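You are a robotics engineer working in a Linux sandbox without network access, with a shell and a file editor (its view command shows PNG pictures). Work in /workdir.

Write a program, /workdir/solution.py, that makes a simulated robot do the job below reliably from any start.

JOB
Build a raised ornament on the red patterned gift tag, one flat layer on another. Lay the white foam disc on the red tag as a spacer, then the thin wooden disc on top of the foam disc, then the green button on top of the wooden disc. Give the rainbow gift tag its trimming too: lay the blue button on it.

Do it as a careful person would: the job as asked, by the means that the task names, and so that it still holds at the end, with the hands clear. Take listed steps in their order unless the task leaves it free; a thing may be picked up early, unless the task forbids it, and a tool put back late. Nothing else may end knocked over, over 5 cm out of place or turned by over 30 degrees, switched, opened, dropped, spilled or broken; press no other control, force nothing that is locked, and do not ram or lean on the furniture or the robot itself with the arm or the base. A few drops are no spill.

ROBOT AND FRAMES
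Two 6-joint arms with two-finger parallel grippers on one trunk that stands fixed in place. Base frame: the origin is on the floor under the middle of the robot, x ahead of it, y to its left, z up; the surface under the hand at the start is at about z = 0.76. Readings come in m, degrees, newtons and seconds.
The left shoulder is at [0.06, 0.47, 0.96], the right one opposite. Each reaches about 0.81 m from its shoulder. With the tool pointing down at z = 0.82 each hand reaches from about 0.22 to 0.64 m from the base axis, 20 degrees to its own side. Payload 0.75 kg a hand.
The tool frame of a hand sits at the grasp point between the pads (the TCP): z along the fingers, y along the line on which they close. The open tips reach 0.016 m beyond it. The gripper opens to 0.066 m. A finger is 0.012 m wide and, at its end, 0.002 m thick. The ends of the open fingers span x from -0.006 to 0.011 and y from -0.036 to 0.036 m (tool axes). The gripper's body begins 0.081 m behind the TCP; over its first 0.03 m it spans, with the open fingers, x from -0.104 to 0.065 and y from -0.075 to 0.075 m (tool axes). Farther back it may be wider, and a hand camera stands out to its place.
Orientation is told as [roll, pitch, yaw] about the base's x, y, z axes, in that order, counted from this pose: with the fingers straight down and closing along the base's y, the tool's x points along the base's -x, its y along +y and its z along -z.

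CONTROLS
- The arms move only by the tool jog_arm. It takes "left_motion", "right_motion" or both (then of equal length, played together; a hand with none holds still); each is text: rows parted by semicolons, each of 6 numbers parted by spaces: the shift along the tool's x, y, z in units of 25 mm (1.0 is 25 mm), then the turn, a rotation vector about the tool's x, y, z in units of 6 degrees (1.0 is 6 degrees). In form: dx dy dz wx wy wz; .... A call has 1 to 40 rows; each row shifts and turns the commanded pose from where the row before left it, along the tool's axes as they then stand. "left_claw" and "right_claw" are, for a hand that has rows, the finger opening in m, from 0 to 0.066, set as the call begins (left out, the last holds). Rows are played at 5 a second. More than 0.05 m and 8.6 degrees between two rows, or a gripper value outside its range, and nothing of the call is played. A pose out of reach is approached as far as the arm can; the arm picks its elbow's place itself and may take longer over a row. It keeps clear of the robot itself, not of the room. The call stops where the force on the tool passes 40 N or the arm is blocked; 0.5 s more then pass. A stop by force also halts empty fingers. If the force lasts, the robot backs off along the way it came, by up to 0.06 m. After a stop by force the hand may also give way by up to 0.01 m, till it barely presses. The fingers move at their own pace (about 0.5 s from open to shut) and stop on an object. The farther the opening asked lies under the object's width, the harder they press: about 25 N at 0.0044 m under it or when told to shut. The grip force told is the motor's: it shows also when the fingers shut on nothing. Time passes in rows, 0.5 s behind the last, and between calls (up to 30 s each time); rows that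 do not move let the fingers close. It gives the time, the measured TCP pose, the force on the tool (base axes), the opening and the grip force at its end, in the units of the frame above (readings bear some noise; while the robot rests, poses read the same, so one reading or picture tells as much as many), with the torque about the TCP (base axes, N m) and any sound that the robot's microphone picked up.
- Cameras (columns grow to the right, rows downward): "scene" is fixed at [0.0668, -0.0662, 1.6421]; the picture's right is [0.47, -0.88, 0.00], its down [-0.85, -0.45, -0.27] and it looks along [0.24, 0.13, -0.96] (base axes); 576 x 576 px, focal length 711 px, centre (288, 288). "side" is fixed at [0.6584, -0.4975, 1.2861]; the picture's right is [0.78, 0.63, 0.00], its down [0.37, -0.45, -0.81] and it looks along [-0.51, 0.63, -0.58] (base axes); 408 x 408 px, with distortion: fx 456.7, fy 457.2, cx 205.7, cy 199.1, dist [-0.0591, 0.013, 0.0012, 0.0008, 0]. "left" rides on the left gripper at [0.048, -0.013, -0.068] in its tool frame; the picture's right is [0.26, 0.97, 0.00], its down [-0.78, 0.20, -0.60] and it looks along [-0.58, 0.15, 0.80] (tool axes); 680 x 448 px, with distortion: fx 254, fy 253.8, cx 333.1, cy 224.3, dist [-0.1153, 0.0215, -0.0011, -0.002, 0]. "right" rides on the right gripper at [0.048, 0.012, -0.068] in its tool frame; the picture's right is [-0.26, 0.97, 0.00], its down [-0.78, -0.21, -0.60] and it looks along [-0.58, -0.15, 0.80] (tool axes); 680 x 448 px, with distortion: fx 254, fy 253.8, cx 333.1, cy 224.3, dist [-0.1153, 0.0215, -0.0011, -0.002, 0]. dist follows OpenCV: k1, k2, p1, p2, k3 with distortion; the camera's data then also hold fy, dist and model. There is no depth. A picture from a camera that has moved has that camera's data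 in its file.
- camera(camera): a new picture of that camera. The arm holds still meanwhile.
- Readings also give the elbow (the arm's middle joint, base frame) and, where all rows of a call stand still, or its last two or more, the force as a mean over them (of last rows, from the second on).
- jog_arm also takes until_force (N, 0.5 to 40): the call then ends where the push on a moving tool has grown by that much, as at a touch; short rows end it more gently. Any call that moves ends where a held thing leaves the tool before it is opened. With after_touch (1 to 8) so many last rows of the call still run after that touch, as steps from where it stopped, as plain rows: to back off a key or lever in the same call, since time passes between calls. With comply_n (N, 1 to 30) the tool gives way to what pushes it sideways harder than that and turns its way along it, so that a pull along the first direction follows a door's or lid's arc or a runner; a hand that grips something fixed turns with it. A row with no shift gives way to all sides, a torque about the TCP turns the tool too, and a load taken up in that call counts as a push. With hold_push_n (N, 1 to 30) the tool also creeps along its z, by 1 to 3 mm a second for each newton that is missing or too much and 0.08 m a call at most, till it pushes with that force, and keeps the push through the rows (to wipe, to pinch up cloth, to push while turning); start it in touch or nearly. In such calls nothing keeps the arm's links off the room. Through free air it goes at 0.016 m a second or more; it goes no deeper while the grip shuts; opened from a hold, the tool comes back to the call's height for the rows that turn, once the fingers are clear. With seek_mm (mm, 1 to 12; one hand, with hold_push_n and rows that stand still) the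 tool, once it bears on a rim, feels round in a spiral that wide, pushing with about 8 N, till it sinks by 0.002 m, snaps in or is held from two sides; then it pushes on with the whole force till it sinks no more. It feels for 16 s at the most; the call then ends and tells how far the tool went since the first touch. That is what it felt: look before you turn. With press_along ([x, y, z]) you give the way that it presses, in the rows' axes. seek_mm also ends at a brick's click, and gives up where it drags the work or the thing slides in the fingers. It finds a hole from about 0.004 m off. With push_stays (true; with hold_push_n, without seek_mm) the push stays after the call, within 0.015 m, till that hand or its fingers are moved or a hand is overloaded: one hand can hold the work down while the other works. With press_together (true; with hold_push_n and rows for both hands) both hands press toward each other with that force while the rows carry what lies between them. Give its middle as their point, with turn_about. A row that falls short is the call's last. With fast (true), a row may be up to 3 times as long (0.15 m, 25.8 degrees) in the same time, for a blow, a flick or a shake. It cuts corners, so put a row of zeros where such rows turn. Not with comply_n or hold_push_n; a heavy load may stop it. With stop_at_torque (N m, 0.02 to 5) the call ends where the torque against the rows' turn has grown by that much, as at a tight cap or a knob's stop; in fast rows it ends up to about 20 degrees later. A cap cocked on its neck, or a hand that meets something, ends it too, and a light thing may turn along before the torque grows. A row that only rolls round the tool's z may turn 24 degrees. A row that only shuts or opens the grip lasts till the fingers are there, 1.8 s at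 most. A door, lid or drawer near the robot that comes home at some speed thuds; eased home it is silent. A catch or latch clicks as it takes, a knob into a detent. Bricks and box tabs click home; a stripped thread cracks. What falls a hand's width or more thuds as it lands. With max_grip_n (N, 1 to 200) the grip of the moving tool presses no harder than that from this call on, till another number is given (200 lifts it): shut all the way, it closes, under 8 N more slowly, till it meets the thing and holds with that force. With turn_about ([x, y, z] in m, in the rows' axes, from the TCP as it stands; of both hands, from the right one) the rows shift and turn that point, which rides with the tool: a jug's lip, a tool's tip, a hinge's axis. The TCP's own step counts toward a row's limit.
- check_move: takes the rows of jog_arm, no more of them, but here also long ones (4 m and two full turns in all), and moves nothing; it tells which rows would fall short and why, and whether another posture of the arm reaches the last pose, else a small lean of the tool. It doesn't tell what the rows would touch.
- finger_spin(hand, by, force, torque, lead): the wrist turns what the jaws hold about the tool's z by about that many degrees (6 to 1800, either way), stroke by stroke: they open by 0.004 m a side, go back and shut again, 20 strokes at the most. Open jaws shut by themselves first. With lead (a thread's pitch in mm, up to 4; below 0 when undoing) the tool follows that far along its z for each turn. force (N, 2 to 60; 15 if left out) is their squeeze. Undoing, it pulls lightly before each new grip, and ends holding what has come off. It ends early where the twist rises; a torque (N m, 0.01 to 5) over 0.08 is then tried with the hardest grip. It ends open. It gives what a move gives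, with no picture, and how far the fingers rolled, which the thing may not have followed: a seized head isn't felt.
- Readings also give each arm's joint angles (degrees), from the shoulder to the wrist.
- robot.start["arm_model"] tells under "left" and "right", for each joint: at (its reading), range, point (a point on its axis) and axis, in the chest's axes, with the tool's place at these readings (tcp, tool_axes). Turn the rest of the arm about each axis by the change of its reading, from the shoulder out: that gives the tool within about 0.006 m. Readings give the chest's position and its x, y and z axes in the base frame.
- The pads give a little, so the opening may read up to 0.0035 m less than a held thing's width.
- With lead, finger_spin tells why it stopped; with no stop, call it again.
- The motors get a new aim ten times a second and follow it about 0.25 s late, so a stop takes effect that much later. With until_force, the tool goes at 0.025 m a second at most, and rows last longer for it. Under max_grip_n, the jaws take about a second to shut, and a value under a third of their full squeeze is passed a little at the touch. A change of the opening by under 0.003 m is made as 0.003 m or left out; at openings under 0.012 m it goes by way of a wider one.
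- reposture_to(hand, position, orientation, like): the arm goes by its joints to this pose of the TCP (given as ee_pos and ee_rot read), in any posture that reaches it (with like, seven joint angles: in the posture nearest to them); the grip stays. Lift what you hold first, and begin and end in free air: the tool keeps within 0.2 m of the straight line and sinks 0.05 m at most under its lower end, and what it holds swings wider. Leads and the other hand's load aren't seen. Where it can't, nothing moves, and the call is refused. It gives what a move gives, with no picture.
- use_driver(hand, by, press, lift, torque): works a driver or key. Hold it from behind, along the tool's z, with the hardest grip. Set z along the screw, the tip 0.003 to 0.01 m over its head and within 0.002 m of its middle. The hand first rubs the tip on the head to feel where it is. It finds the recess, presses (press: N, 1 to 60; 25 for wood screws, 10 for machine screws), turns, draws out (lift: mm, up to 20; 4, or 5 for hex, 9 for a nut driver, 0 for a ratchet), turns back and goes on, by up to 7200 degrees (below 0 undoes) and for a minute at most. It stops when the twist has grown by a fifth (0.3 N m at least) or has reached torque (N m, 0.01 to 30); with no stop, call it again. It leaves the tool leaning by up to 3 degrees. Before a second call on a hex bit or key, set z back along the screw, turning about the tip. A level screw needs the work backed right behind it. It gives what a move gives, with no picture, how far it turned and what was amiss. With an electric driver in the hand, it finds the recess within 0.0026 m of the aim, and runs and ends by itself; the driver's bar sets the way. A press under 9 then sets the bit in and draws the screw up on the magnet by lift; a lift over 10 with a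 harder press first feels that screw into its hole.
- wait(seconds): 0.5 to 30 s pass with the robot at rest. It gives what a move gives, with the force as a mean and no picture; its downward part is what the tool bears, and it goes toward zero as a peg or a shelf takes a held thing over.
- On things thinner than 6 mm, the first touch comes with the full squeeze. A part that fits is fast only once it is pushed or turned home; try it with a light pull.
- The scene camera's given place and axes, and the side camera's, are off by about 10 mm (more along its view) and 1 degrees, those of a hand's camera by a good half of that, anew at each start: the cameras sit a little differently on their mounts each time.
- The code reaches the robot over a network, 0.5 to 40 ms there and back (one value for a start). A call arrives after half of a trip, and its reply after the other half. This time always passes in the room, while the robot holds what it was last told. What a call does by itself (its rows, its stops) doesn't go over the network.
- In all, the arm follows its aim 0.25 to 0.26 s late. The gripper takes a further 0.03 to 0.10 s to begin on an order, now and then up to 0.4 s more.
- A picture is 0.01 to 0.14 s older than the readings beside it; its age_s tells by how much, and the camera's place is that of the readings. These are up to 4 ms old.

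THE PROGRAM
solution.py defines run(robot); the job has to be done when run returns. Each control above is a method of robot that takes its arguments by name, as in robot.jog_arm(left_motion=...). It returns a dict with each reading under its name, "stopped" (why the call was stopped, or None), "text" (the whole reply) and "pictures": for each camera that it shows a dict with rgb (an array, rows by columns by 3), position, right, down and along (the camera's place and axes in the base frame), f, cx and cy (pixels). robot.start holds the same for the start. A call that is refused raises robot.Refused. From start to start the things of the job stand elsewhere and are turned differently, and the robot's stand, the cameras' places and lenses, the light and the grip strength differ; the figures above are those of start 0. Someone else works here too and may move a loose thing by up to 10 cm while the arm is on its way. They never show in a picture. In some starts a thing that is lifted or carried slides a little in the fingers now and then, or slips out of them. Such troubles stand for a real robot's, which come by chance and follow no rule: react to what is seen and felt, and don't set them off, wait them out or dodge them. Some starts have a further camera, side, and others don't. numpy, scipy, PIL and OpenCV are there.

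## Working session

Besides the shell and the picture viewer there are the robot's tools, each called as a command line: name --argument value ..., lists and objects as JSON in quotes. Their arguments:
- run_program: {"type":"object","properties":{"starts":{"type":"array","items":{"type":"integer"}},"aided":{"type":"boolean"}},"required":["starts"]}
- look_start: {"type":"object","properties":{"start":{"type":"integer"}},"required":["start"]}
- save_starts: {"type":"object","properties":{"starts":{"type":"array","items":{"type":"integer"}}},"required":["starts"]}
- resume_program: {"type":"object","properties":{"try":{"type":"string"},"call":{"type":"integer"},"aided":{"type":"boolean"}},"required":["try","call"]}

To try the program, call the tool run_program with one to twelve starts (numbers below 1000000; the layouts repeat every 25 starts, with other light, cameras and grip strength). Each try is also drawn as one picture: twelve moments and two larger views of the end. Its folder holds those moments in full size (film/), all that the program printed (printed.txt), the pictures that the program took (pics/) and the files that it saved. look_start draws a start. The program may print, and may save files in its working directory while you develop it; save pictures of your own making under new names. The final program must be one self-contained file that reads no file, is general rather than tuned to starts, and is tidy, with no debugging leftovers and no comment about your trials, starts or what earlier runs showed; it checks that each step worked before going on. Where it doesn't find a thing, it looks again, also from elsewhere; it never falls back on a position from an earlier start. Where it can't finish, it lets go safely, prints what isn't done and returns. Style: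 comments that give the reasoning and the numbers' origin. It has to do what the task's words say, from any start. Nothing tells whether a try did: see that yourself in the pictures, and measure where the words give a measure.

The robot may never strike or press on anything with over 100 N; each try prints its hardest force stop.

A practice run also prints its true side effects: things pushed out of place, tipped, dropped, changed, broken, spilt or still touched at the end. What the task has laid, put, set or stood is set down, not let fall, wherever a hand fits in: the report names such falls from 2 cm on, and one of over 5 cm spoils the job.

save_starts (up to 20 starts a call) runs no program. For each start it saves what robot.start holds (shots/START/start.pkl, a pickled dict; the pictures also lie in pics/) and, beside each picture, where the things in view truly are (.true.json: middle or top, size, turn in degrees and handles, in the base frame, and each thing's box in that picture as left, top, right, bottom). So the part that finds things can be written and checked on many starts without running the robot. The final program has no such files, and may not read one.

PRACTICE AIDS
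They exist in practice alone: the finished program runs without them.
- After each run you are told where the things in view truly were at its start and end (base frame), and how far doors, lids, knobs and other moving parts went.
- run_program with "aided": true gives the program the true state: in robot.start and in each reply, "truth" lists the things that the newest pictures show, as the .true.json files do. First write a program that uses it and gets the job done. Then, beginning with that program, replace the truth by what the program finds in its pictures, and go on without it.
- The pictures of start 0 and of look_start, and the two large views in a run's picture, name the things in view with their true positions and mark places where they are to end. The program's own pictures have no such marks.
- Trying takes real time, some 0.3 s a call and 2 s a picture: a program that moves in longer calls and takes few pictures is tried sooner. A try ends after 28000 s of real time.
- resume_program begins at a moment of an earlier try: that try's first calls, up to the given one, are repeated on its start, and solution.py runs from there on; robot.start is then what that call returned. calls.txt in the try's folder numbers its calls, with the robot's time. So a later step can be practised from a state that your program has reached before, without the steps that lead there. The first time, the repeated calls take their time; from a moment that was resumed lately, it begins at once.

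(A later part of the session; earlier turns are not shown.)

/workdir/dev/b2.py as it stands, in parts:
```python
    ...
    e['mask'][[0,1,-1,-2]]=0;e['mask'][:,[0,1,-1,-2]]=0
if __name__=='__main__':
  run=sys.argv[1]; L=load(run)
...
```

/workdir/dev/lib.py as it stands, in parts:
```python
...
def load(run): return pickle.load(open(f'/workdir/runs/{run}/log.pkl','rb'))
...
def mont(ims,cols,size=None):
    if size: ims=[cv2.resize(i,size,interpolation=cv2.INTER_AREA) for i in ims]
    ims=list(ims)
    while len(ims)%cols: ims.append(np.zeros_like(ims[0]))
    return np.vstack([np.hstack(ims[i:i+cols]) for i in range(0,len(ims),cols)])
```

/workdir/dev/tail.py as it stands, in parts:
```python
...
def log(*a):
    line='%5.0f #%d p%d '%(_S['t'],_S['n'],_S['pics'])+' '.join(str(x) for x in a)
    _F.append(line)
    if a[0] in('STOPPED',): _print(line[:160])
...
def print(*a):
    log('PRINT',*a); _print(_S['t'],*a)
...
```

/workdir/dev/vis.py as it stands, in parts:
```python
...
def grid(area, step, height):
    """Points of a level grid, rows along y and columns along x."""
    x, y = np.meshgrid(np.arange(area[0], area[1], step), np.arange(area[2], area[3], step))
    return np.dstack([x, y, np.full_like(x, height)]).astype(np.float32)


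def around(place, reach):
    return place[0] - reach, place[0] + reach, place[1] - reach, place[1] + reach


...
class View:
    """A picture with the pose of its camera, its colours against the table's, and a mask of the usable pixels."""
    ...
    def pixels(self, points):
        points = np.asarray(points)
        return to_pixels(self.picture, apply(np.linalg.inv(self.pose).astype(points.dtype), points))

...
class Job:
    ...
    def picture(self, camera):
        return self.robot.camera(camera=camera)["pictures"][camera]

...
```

```bash
cd /workdir; tail -n 8 runs/011_start0/log.txt; echo; grep -v still runs/011_start4/log.txt | cut -c1-170 | sed -n 7,200p
```

```text
   59 #23 p9 look left 0.72 [ 2.2  6.7 -0.7  2.1  3.  -2.6]
   59 #23 p9 close white foam disc 0.8
   59 #23 p9 measure white foam disc [0.4365 0.063  0.76  ] [0.5 0.  0. ] 0.68
   63 #26 p10 look left 0.71 [ 2.   7.1 -0.7  2.   2.9 -2.9]
   63 #26 p10 measure white foam disc [0.4362 0.0638 0.76  ] [-0.2  0.8  0. ] 0.67
   67 #31 p10 felt True 0.43 [-1.  -0.5  0.4 -0.2  0.1 -0.2]
   74 #32 p10 grip 0.0375 [-0.7 -0.3  0.3 -0.2  0.1 -0.2] [ 5.4  0.  16.9]
   74 #32 p10 PRINT Starting this step over: the white foam disc isn't in the fingers

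   21 #11 p4 cal left 1.0 [0.5189023017883301, 0.5119060277938843, 0.4118802845478058] [ 1.9 -0.5  6.5 -0.3  0.6 -0.4] [ 2.3 -0.  -0.5  0.3 -0.  -1.4] [-9.   0.3  5.9  0.
   39 #19 p7 cal right 0.9754901960784313 [0.5194962024688721, 0.5136966109275818, 0.41655752062797546, 0.6154995560646057, 0.6118742227554321, 0.5732972025871277] [-0.7 
   39 #20 p8 locate red gift tag [ 0.396 -0.168  0.76 ] 215.0 0.88
   39 #20 p8 locate rainbow gift tag [0.344 0.07  0.76 ] 130.0 1.01
   39 #20 p8 locate blue button [0.424 0.072 0.76 ] 0.95
   39 #20 p8 locate green button [ 0.516 -0.165  0.76 ] 0.96
   39 #20 p8 locate wooden disc [ 0.402 -0.089  0.76 ] 0.72
   39 #20 p8 locate white foam disc [ 0.492 -0.035  0.76 ] 0.73
   39 #20 p8 plan white foam disc right 1.7 [12.     45.1982 41.9505] red gift tag
   59 #23 p9 look right 0.73 [ 4.6 -3.1  0.6  2.8  2.9  0.1]
   59 #23 p9 close white foam disc 0.81
   59 #23 p9 measure white foam disc [ 0.4913 -0.035   0.76  ] [0.2 0.  0. ] 0.67
   70 #30 p10 look right 0.72 [ 5.3 -4.1  0.5  2.7  3.1 -0.1]
   70 #30 p10 measure white foam disc [ 0.4913 -0.0353  0.76  ] [ 0.  -0.3  0. ] 0.65
   72 #32 p11 look right 0.72 [ 5.6 -4.1  0.7  2.7  3.1 -0.1]
   72 #32 p11 measure white foam disc [ 0.4913 -0.0355  0.76  ] [ 0.  -0.3  0. ] 0.66
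   75 #36 p11 felt True 0.53 [-0.4 -0.   0.5 -0.1  0.2  0.2]
   83 #37 p11 grip 0.0323 [-0.7  1.3  0.4  0.   0.3  0.2] [ 6.7 -0.  17. ]
   87 #39 p11 PRINT Starting this step over: the white foam disc isn't in the fingers
   95 #43 p12    TRUE foam (0.49, -0.035, 0.763) 0 -9.0
   95 #43 p12 locate red gift tag [ 0.396 -0.168  0.76 ] 215.0 0.88
   95 #43 p12 locate rainbow gift tag [0.344 0.07  0.76 ] 130.0 1.0
   95 #43 p12 plan white foam disc right 1.7 [12.     45.215  41.9505] red gift tag
  104 #46 p13 look right 0.72 [ 4.8 -3.7  0.3  2.8  3.   0.1]
  104 #46 p13 close white foam disc 0.82
  104 #46 p13 measure white foam disc [ 0.492 -0.035  0.76 ] [-0.2 -0.5  0. ] 0.67
  114 #52 p14 look right 0.72 [ 5.1 -4.   0.5  2.7  3.1 -0.1]
  114 #52 p14 measure white foam disc [ 0.4918 -0.0347  0.76  ] [-0.2  0.3  0. ] 0.65
  122 #57 p15 look right 0.71 [ 5.1 -4.2  0.8  2.7  3.2 -0.2]
  122 #57 p15 measure white foam disc [ 0.492 -0.035  0.76 ] [ 0.2 -0.3  0. ] 0.66
  125 #61 p15 felt True 0.55 [-1.5 -0.5  0.6 -0.2  0.1  0. ]
  128 #62 p15 grip 0.0234 [-4.6  3.2  0.8  0.1  0.3 -0. ] [ 5.4 -0.  17.6]
  137 #67 p16    TRUE foam (0.395, -0.17, 0.784) 2 -13.0
  137 #67 p16 look right 0.61 [ 6.9 -6.  -1.   2.5  1.5 -1.6]
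  137 #68 p17 locate red gift tag [ 0.396 -0.168  0.76 ] 215.0 0.66
  146 #76 p17 lowered True [-1.3 -0.5 -2.  -0.1 -0.  -0.1]
  148 #78 p18    TRUE foam (0.389, -0.169, 0.764) 0 -12.0
  148 #78 p18    TRUE red (0.39, -0.168, 0.76) 0 122.0
  148 #78 p18 look right 0.63 [ 8.7 -4.5 -0.3  2.2  2.  -1.9]
  151 #81 p19 look right 0.6 [ 7.7 -4.1  0.2  2.4  2.3 -2.1]
  151 #81 p19 measure white foam disc [ 0.3942 -0.1686  0.7604] [-0.2  0.3  0. ] 0.83
  151 #81 p19 LAID white foam disc [-1.8 -0.6  0.4]
  158 #84 p20 locate red gift tag [ 0.396 -0.168  0.76 ] 215.0 0.69
  158 #84 p20 locate rainbow gift tag [0.344 0.07  0.76 ] 130.0 1.01
  158 #84 p20 plan wooden disc right 0.0 [ 0.     48.0868 42.042 ] white foam disc
  166 #87 p21 look right 0.68 [ 3.  -2.6 -0.1  2.6  3.1 -1. ]
  166 #87 p21 close wooden disc 0.73
  166 #87 p21 measure wooden disc [ 0.4015 -0.0885  0.76  ] [ 0.5 -0.5  0. ] 0.55
  168 #89 p22 look right 0.61 [ 3.2 -3.9 -1.1  2.9  2.3 -0.9]
  168 #89 p22 measure wooden disc [ 0.4013 -0.0895  0.76  ] [-0.2 -1.   0. ] 0.54
  172 #94 p22 felt True -0.99 [-1.1 -0.4 -1.  -0.1 -0.6  0.1]
  173 #95 p22 grip 0.0237 [-2.9  1.6 -1.1  0.  -0.5  0.3] [ 3.8 -0.  14.9]
  181 #100 p23    TRUE wood (0.391, -0.167, 0.784) 0 -102.0
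  181 #100 p23 look right 0.63 [ 3.8 -3.3 -0.9  2.8  2.  -1.7]
  181 #100 p23 measure wooden disc [ 0.3944 -0.1678  0.7816] [0.  0.3 0. ] 0.75
  181 #100 p23 held [ 3.6  0.2 14.9]
  181 #100 p23 measure white foam disc [ 0.3932 -0.1699  0.7604] [-1.  -1.3  0. ] 0.85
  187 #106 p23 lowered False [-1.3 -0.2  0.5 -0.1  0.3  0. ]
  187 #107 p24    TRUE wood (0.388, -0.169, 0.77) 0 -102.0
  187 #107 p24 look right 0.66 [ 4.2 -3.4 -1.   2.7  1.6 -1.7]
  187 #107 p24 measure wooden disc [ 0.3923 -0.1702  0.7678] [0. 0. 0.] 0.77
  187 #107 p24 held [ 3.6  0.2 14.9]
  187 #107 p24 measure white foam disc [ 0.3915 -0.1704  0.7604] [-1.7 -0.5  0. ] 0.81
  187 #107 p24 off [0.9 0.2 0.4]
  191 #110 p25    TRUE wood (0.388, -0.169, 0.769) 0 -102.0
  191 #110 p25 look right 0.73 [ 4.  -2.4 -0.4  2.7  2.6 -1.6]
  191 #110 p25 measure wooden disc [ 0.3931 -0.1699  0.7674] [0.7 0.3 0. ] 0.74
  191 #110 p25 measure white foam disc [ 0.3935 -0.1699  0.7604] [2.  0.5 0. ] 0.86
  191 #110 p25 LAID wooden disc [-0.4 -0.1  7. ]
  197 #113 p26 locate red gift tag [ 0.396 -0.168  0.76 ] 215.0 0.69
  197 #113 p26 locate rainbow gift tag [0.344 0.07  0.76 ] 130.0 1.01
  197 #113 p26 plan green button right 0.0 [ 0.     33.7798 42.014 ] wooden disc
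  205 #116 p27 look right 0.7 [ 4.6 -0.6  0.9  3.3  2.5 -0.5]
  205 #116 p27 close green button 1.0
  205 #116 p27 measure green button [ 0.5155 -0.165   0.76  ] [0.5 0.  0. ] 0.87
  211 #120 p28 look right 0.66 [ 4.6 -1.6  0.8  3.2  2.5 -0.6]
  211 #120 p28 measure green button [ 0.5157 -0.1653  0.76  ] [ 0.2 -0.3  0. ] 0.87
  215 #126 p28 felt True 0.35 [-0.6 -0.2  0.3 -0.1  0.5 -0.5]
  217 #127 p28 grip 0.0144 [ 0.6 -1.5  0.4 -0.3  0.2 -0.6] [ 4.   0.  16.5]
  224 #131 p29    TRUE green (0.388, -0.173, 0.787) 1 -27.0
  224 #131 p29 look right 0.6 [ 3.9 -3.3 -1.   2.9  2.  -1.5]
  224 #131 p29 measure green button [ 0.3933 -0.1731  0.7845] [0.  0.3 0. ] 0.85
  224 #131 p29 held [ 3.8  0.2 16.5]
  224 #131 p29 measure wooden disc [ 0.3926 -0.1699  0.7674] [-0.5  0.   0. ] 0.72
  230 #136 p29 lowered False [-1.3  0.1  0.6  0.1  0.  -0.1]
  230 #137 p30    TRUE green (0.387, -0.17, 0.775) 0 -26.0
  230 #137 p30 look right 0.67 [ 4.2 -3.3 -1.2  2.7  1.8 -1.7]
  230 #137 p30 measure green button [ 0.3914 -0.1697  0.7718] [-0.2  0.3  0. ] 0.82
  230 #137 p30 held [ 3.9  0.5 16.5]
  230 #137 p30 measure wooden disc [ 0.3923 -0.1702  0.7674] [-0.2 -0.3  0. ] 0.73
  230 #137 p30 off [-1.   0.5  0.4]
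  233 #140 p31    TRUE green (0.386, -0.17, 0.773) 0 -27.0
  233 #140 p31 look right 0.72 [ 3.9 -2.3 -0.4  2.8  2.6 -1.6]
  233 #140 p31 measure green button [ 0.3911 -0.1702  0.7714] [-0.2 -0.5  0. ] 0.86
  233 #140 p31 measure wooden disc [ 0.3928 -0.1699  0.7674] [0.5 0.3 0. ] 0.72
  233 #140 p31 LAID green button [-1.7 -0.2  4. ]
  240 #143 p32 locate red gift tag [ 0.396 -0.168  0.76 ] 215.0 0.67
  240 #143 p32 locate rainbow gift tag [0.344 0.07  0.76 ] 130.0 1.01
  240 #143 p32 plan blue button left 0.0 [  0.     -47.5398 -54.609 ] rainbow gift tag
  248 #146 p33 look left 0.62 [ 3.1 -0.4  0.4  0.4  0.  -1.8]
  248 #146 p33 close blue button 1.0
  248 #146 p33 measure blue button [0.4237 0.072  0.76  ] [-0.2  0.   0. ] 0.87
  252 #149 p34 look left 0.57 [ 2.9 -0.1  0.5  0.2 -0.1 -1.7]
  252 #149 p34 measure blue button [0.4237 0.0725 0.76  ] [0.  0.5 0. ] 0.85
  255 #153 p34 felt True 0.58 [-0.8 -0.3  0.6 -0.2 -0.1  0.1]
  256 #154 p34 grip 0.0144 [-0.9 -0.4  0.6 -0.2  0.   0.1] [ 4.1  0.  16.6]
  263 #159 p35    TRUE blue (0.343, 0.071, 0.777) 1 -68.0
  263 #159 p35 look left 0.55 [ 2.5 -1.4  0.1  0.4 -0.2 -1.8]
  263 #159 p35 measure blue button [0.3445 0.0696 0.7755] [ 0.  -0.5  0. ] 0.77
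  263 #159 p35 held [ 3.7 -0.3 16.6]
  263 #160 p36 locate rainbow gift tag [0.344 0.07  0.76 ] 130.0 0.67
  274 #169 p36 lowered True [-0.6 -0.  -0.7 -0.1  0.2  0.2]
  276 #171 p37    TRUE blue (0.342, 0.073, 0.764) 1 -68.0
  276 #171 p37 look left 0.61 [ 2.4 -1.5 -0.1  0.4 -0.2 -1.8]
  276 #171 p37 measure blue button [0.3433 0.0722 0.7622] [0.  0.3 0. ] 0.76
  276 #171 p37 held [ 3.9 -0.1 16.6]
  279 #174 p38    TRUE blue (0.342, 0.073, 0.764) 0 -68.0
  279 #174 p38 look left 0.55 [ 2.2 -1.3 -0.2  0.2 -0.3 -1.9]
  279 #174 p38 measure blue button [0.3431 0.0727 0.763 ] [-0.2  0.5  0. ] 0.82
  279 #174 p38 LAID blue button [-0.9  2.7  3. ]
  286 #177 p39 locate red gift tag [ 0.396 -0.168  0.76 ] 215.0 0.67
  286 #177 p39 locate rainbow gift tag [0.344 0.07  0.76 ] 130.0 1.05
```

```bash
cd /workdir; cut -c1-170 runs/011_start5/log.txt | sed -n 7,75p; python3 - <<'E'
import pickle,numpy as np
for run,h in (('011_start0','left'),('011_start2','right'),('011_start4','right'),('011_start5','right')):
    L=pickle.load(open(f'runs/{run}/log.pkl','rb'))['log']
    for i,(k,kw,r) in enumerate(L):
        if kw.get('max_grip_n')==4:
            for k,kw,r in L[i-1:i+4]:
                if k!='camera': print(run,{a:(b if not isinstance(b,str) else len(b.split(';'))) for a,b in kw.items()},r['t'],r[h+'_ee_pos'],r[h+'_finger_gap'],r[h+'_grip_force'])
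E
```

```text
   15 #9 p4    TRUE rainbow (0.275, 0.23, 0.761) 0 -67.0
   21 #11 p4 cal left 1.0 [0.5755436420440674, 0.6229400038719177, 0.5241202712059021] [-3.4 -5.6  4.2  0.7  0.2  0.1] [ 1.1  1.8  2.3 -1.2  0.7  3.1] [  0.4  -4.6 -12.2 
   39 #19 p7 cal right 0.9705882352941176 [0.5746943354606628, 0.6197324991226196, 0.5183748006820679, 0.47289416193962097, 0.46873578429222107, 0.4552895724773407] [15. 
   39 #20 p8 locate red gift tag [ 0.356 -0.096  0.76 ] 300.0 0.76
   39 #20 p8 locate rainbow gift tag [0.278 0.236 0.76 ] 25.0 1.03
   39 #20 p8 locate blue button [0.423 0.204 0.76 ] 0.98
   39 #20 p8 locate green button [ 0.34  -0.209  0.76 ] 0.83
   39 #20 p8 locate wooden disc [0.439 0.054 0.76 ] 0.71
   39 #20 p8 locate white foam disc [ 0.449 -0.114  0.76 ] 0.72
   39 #20 p8 plan white foam disc right 0.0 [ 0.     42.4564 51.6309] red gift tag
   58 #23 p9 look right 0.7 [ 2.2 -4.3 -0.4 -1.5  0.7  0.7]
   58 #23 p9 close white foam disc 0.79
   58 #23 p9 measure white foam disc [ 0.4487 -0.1157  0.76  ] [0.7 0.3 0. ] 0.63
   62 #26 p10 look right 0.72 [ 2.4 -4.7 -0.2 -1.6  0.9  0.8]
   62 #26 p10 measure white foam disc [ 0.4482 -0.116   0.76  ] [-0.5 -0.3  0. ] 0.63
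   66 #30 p10 felt True 1.28 [-0.5 -0.7  1.3 -0.3  0.2  0.2]
   69 #31 p10 grip 0.0274 [-2.2  1.9  1.3 -0.2  0.4  0.1] [ 4. -0. 17.]
   77 #36 p11    TRUE foam (0.359, -0.098, 0.773) 1 -120.0
   77 #36 p11 look right 0.59 [ 2.2 -4.3 -1.1 -1.8  0.3  0.7]
   77 #37 p12 locate red gift tag [ 0.356 -0.096  0.76 ] 300.0 0.69
   86 #44 p12 lowered True [-0.3 -0.3  0.3 -0.2  0.2  0.1]
   88 #46 p13    TRUE foam (0.357, -0.099, 0.765) 1 -120.0
   88 #46 p13 look right 0.55 [ 2.  -4.1 -1.4 -1.7  0.1  0.8]
   91 #49 p14    TRUE foam (0.357, -0.099, 0.764) 0 -120.0
   91 #49 p14 look right 0.59 [ 2.5 -3.9 -0.7 -1.8  0.5  0.7]
   91 #49 p14 measure white foam disc [ 0.356  -0.0968  0.7604] [1.2 1.  0. ] 0.82
   91 #49 p14 LAID white foam disc [ 0.  -0.8  0.4]
   98 #52 p15 locate red gift tag [ 0.356 -0.096  0.76 ] 300.0 0.56
   98 #52 p15 locate rainbow gift tag [0.278 0.236 0.76 ] 25.0 1.03
   98 #52 p15 still blue button 0.98
   98 #52 p15 still green button 0.82
   98 #52 p15 still wooden disc 0.7
   98 #52 p15 still white foam disc 0.98
   98 #52 p15 plan wooden disc right 3.4 [20.     54.1153 51.5718] white foam disc
  108 #55 p16 look right 0.61 [ 4.6 -3.5 -2.9 -2.1  0.2  0.6]
  108 #55 p16 close wooden disc 0.79
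  108 #55 p16 measure wooden disc [0.439 0.053 0.76 ] [0. 0. 0.] 0.55
  116 #60 p17 look right 0.53 [ 5.1 -3.9 -2.6 -2.   0.4  0.7]
  116 #60 p17 measure wooden disc [0.4393 0.0535 0.76  ] [0.2 0.5 0. ] 0.5
  120 #65 p17 felt True 2.29 [0.3 0.6 2.3 0.5 0.  0.1]
  122 #66 p17 grip 0.0238 [ 0.2  1.1  2.3  0.6 -0.1  0.2] [ 8.6 -0.  17.3]
  131 #71 p18    TRUE wood (0.352, -0.101, 0.785) 0 153.0
  131 #71 p18 look right 0.49 [ 1.3 -3.6 -2.9 -2.2 -0.1  0.8]
  131 #71 p18 measure wooden disc [ 0.3513 -0.0981  0.7832] [ 0.  -0.5  0. ] 0.62
  131 #71 p18 held [ 9.  -0.3 17.2]
  131 #71 p18 measure white foam disc [ 0.3545 -0.0975  0.7604] [-1.5 -0.8  0. ] 0.74
  142 #80 p18 lowered False [-0.7 -0.1  0.2 -0.2  0.2  0.2]
  142 #81 p19    TRUE wood (0.355, -0.1, 0.77) 1 153.0
  142 #81 p19 look right 0.52 [ 1.9 -3.9 -2.9 -2.   0.2  0.9]
  142 #81 p19 measure wooden disc [ 0.3545 -0.0979  0.7676] [0.2 0.  0. ] 0.74
  142 #81 p19 held [ 8.9 -0.5 17.2]
  142 #81 p19 measure white foam disc [ 0.3555 -0.0948  0.7604] [1.  2.8 0. ] 0.72
  142 #81 p19 off [-1.  -3.2  0.2]
  151 #88 p19 lowered False [-0.5  0.8  1.  -0.1  0.1  0.1]
  151 #89 p20    TRUE wood (0.355, -0.097, 0.771) 1 153.0
  151 #89 p20 look right 0.54 [ 1.9 -4.2 -2.9 -1.9  0.2  0.9]
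  151 #89 p20 measure wooden disc [ 0.3545 -0.094   0.7684] [-0.5  0.3  0. ] 0.75
  151 #89 p20 held [ 9.   0.  17.2]
  151 #89 p20 measure white foam disc [ 0.3543 -0.0978  0.7604] [-1.2 -3.   0. ] 0.64
  151 #89 p20 off [0.3 3.8 1. ]
  160 #96 p20 lowered False [-1.7 -0.2  0.6  0.1  0.4 -0. ]
  160 #97 p21    TRUE wood (0.353, -0.1, 0.77) 1 152.0
  160 #97 p21 look right 0.53 [ 1.9 -4.1 -2.6 -1.9  0.1  0.9]
  160 #97 p21 measure wooden disc [ 0.3527 -0.0978  0.7683] [0.2 0.  0. ] 0.75
  160 #97 p21 held [ 8.8 -0.2 17.2]
  160 #97 p21 measure white foam disc [ 0.3568 -0.096   0.7604] [2.5 1.8 0. ] 0.16
  160 #97 p21 off [-1.5 -0.1  0.9]
  164 #100 p22    TRUE foam (0.356, -0.099, 0.764) 0 -120.0
  164 #100 p22    TRUE wood (0.352, -0.1, 0.769) 0 152.0
011_start0 {'left_motion': 1} 66.9 [0.4355, 0.0538, 0.7783] 0.04 0.6
011_start0 {'left_motion': 10, 'max_grip_n': 4, 'left_claw': 0} 74.2 [0.4358, 0.054, 0.7782] 0.0375 3.1
011_start0 {'left_motion': 7} 76.1 [0.4371, 0.0542, 0.7842] 0.0154 0.1
011_start0 {'left_motion': 6} 77.9 [0.4361, 0.0538, 0.7842] 0.0 17.3
011_start2 {'right_motion': 1} 68.9 [0.4137, -0.0851, 0.779] 0.04 0.4
011_start2 {'right_motion': 10, 'max_grip_n': 4, 'right_claw': 0} 76.2 [0.4148, -0.0856, 0.7787] 0.0371 3.7
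011_start2 {'right_motion': 7} 78.2 [0.4146, -0.0852, 0.7846] 0.014 0.0
011_start4 {'right_motion': 1} 75.3 [0.4871, -0.0295, 0.7774] 0.04 0.1
011_start4 {'right_motion': 10, 'max_grip_n': 4, 'right_claw': 0} 82.7 [0.4868, -0.0282, 0.7773] 0.0323 2.3
011_start4 {'right_motion': 8} 85.3 [0.4894, -0.0276, 0.7845] 0.001 0.1
011_start4 {'right_motion': 4} 86.6 [0.4902, -0.0288, 0.793] 0.001 0.1
011_start4 {'right_motion': 7} 88.5 [0.4895, -0.0309, 0.8542] 0.001 0.1
011_start4 {'right_motion': 1} 124.9 [0.4872, -0.0294, 0.7773] 0.0406 0.0
011_start4 {'right_motion': 10, 'max_grip_n': 4, 'right_claw': 0} 128.5 [0.4841, -0.0257, 0.7775] 0.0234 2.3
011_start4 {'right_motion': 8} 130.6 [0.484, -0.0272, 0.778] 0.0234 2.2
011_start4 {'right_motion': 4} 132.1 [0.4828, -0.029, 0.7901] 0.0234 1.3
011_start4 {'right_motion': 4} 133.6 [0.4822, -0.03, 0.7928] 0.0234 2.4
011_start5 {'right_motion': 1} 65.6 [0.4486, -0.109, 0.7775] 0.0398 0.1
011_start5 {'right_motion': 10, 'max_grip_n': 4, 'right_claw': 0} 69.1 [0.4469, -0.1064, 0.7775] 0.0274 2.9
011_start5 {'right_motion': 8} 71.8 [0.4452, -0.1085, 0.7781] 0.0206 5.2
011_start5 {'right_motion': 4} 73.1 [0.4438, -0.111, 0.7875] 0.0203 4.1
011_start5 {'right_motion': 4} 74.5 [0.4441, -0.1099, 0.7897] 0.0203 4.3
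```

```bash
cd /workdir; cut -c1-200 runs/011_start5/log.txt | sed -n '9p;76,92p'; grep cal runs/011_start*/log.txt | sed 's/\(0\.[0-9][0-9]\)[0-9]*/\1/g' | cut -c1-220; cat > dev/vw.py <<'E'
import sys;sys.path.insert(0,'dev')
import lib,pickle,cv2,numpy as np
from vis import *
def views(run):
    out={}
    for n,pose,meta,rgb,us in lib.load(run)['views']:
        p=dict(meta);p['rgb']=cv2.imdecode(rgb,1)
        out.setdefault(n,(p,pose,cv2.imdecode(us,0)))
    return out
def view(V,n):
    p,pose,us=V[n];v=View(p);v.pose=pose;v.usable=us;return v
def top(v,place,z,reach=0.03,step=0.00015):
    pts=grid(around(place,reach),step,z);px=v.pixels(pts).astype(np.float32)
    im=cv2.remap(v.picture['rgb'],px,None,cv2.INTER_CUBIC)[...,::-1].copy()
    us=cv2.remap(v.usable,px,None,cv2.INTER_NEAREST)
    im=(255*(im/255.)**0.7).astype(np.uint8); im[us==0]=im[us==0]//2+np.array([40,0,0],np.uint8)
    return im
if __name__=='__main__':
    V=views(sys.argv[1]);c=[float(x) for x in sys.argv[2].split(',')]
    ims=[]
    for n in sys.argv[3:]:
        im=top(view(V,int(n)),c,c[2]);cv2.putText(im,n,(5,20),0,0.7,(0,255,255),2);cv2.drawMarker(im,(200,200),(0,255,0),0,10);ims.append(im[:400,:400])
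    cv2.imwrite('pics/m.png',lib.mont(ims,min(4,len(ims))))
E
python3 dev/vw.py 011_start5 0.356,-0.0968,0.7674 14 18 19 20 21 22 23
```

```text
   39 #19 p7 cal right 0.9705882352941176 [0.5746943354606628, 0.6197324991226196, 0.5183748006820679, 0.47289416193962097, 0.46873578429222107, 0.4552895724773407] [15.  -0.8 -5.3 -0.3 -0.   0.4] [-1
  164 #100 p22 look right 0.54 [ 1.2 -4.1 -2.6 -1.9 -0.   0.7]
  164 #100 p22 measure wooden disc [ 0.351  -0.0973  0.7674] [-1.7  0.5  0. ] 0.73
  164 #100 p22 measure white foam disc [ 0.3555 -0.097   0.7604] [1.2 0.8 0. ] 0.77
  171 #103 p23 locate red gift tag [ 0.356 -0.096  0.76 ] 300.0 0.56
  171 #103 p23 locate rainbow gift tag [0.278 0.236 0.76 ] 25.0 1.03
  171 #103 p23 still blue button 0.98
  171 #103 p23 still green button 0.81
  171 #103 p23 still wooden disc 0.92
  171 #103 p23 still white foam disc 0.0
  171 #103 p23 locate white foam disc [0.294 0.23  0.76 ] 0.31
  176 #105 p24 look left 0.59 [ 1.7  4.7  2.9 -1.6  0.8  2.8]
  181 #107 p25 look left 0.54 [ 2.2  2.7  2.  -1.8  0.6  2.5]
  186 #109 p26 look left 0.61 [ 0.2  2.6  1.9 -1.2  1.5  2.4]
  191 #110 p26 locate white foam disc [0.294 0.23  0.76 ] 0.31
  194 #112 p27 look right 0.48 [-2.2 -2.   1.3 -1.4  1.1  0.7]
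  200 #114 p28 look right 0.52 [-1.  -2.9  1.  -1.4  0.9  0.6]
  205 #116 p29 look right 0.51 [ 2.3 -3.3 -1.2 -1.8  0.3  0.6]
runs/011_start0/log.txt:   20 #11 p4 cal left 1.0 [0.61, 0.59, 0.58] [-2.8  2.   9.3  0.1 -0.4 -0.2] [-1.5  1.7  1.6  1.1  3.4 -3. ] [  5.5  -5.2 -12.5   0.6   0.3  -0.1]
runs/011_start0/log.txt:   39 #19 p7 cal right 0.99 [0.61, 0.59, 0.58, 0.58, 0.59, 0.60] [4.5 4.7 5.9 0.2 0.3 0.2] [-1.1 -4.3  0.4 -0.7  0.2 -3. ] [  9.8  -2.3 -16.    0.6   0.3   0.4]
runs/011_start2/log.txt:   20 #11 p4 cal left 1.0 [0.71, 0.70, 0.67] [-7.1  4.2  2.   0.3 -0.1 -0.3] [ 0.5 -0.9  0.5  0.5 -0.3  1. ] [-2.1  1.  -2.3  1.2  0.2 -0. ]
runs/011_start2/log.txt:   38 #19 p7 cal right 1.0 [0.71, 0.71, 0.67, 0.64, 0.63, 0.64] [ 0.1  4.8 -2.6 -0.3  0.1  0.5] [ 0.   0.1 -0.8 -3.  -0.9  1. ] [-4.4  2.4 -3.6  1.2  0.2 -0.3]
runs/011_start4/log.txt:   21 #11 p4 cal left 1.0 [0.51, 0.51, 0.41] [ 1.9 -0.5  6.5 -0.3  0.6 -0.4] [ 2.3 -0.  -0.5  0.3 -0.  -1.4] [-9.   0.3  5.9  0.4 -0.8  0.5]
runs/011_start4/log.txt:   39 #19 p7 cal right 0.97 [0.51, 0.51, 0.41, 0.61, 0.61, 0.57] [-0.7  2.1  4.3 -0.3 -0.6  0.2] [ 5.2 -1.3 -0.1  2.6  1.7 -2.2] [-12.3   3.1   9.4  -0.   -0.7   0.1]
runs/011_start5/log.txt:   21 #11 p4 cal left 1.0 [0.57, 0.62, 0.52] [-3.4 -5.6  4.2  0.7  0.2  0.1] [ 1.1  1.8  2.3 -1.2  0.7  3.1] [  0.4  -4.6 -12.2   0.7   0.2  -0.3]
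runs/011_start5/log.txt:   39 #19 p7 cal right 0.97 [0.57, 0.61, 0.51, 0.47, 0.46, 0.45] [15.  -0.8 -5.3 -0.3 -0.   0.4] [-1.5 -2.8  1.1 -1.5  1.   0.6] [  1.6  -3.  -12.5   0.6   0.2  -0. ]
```

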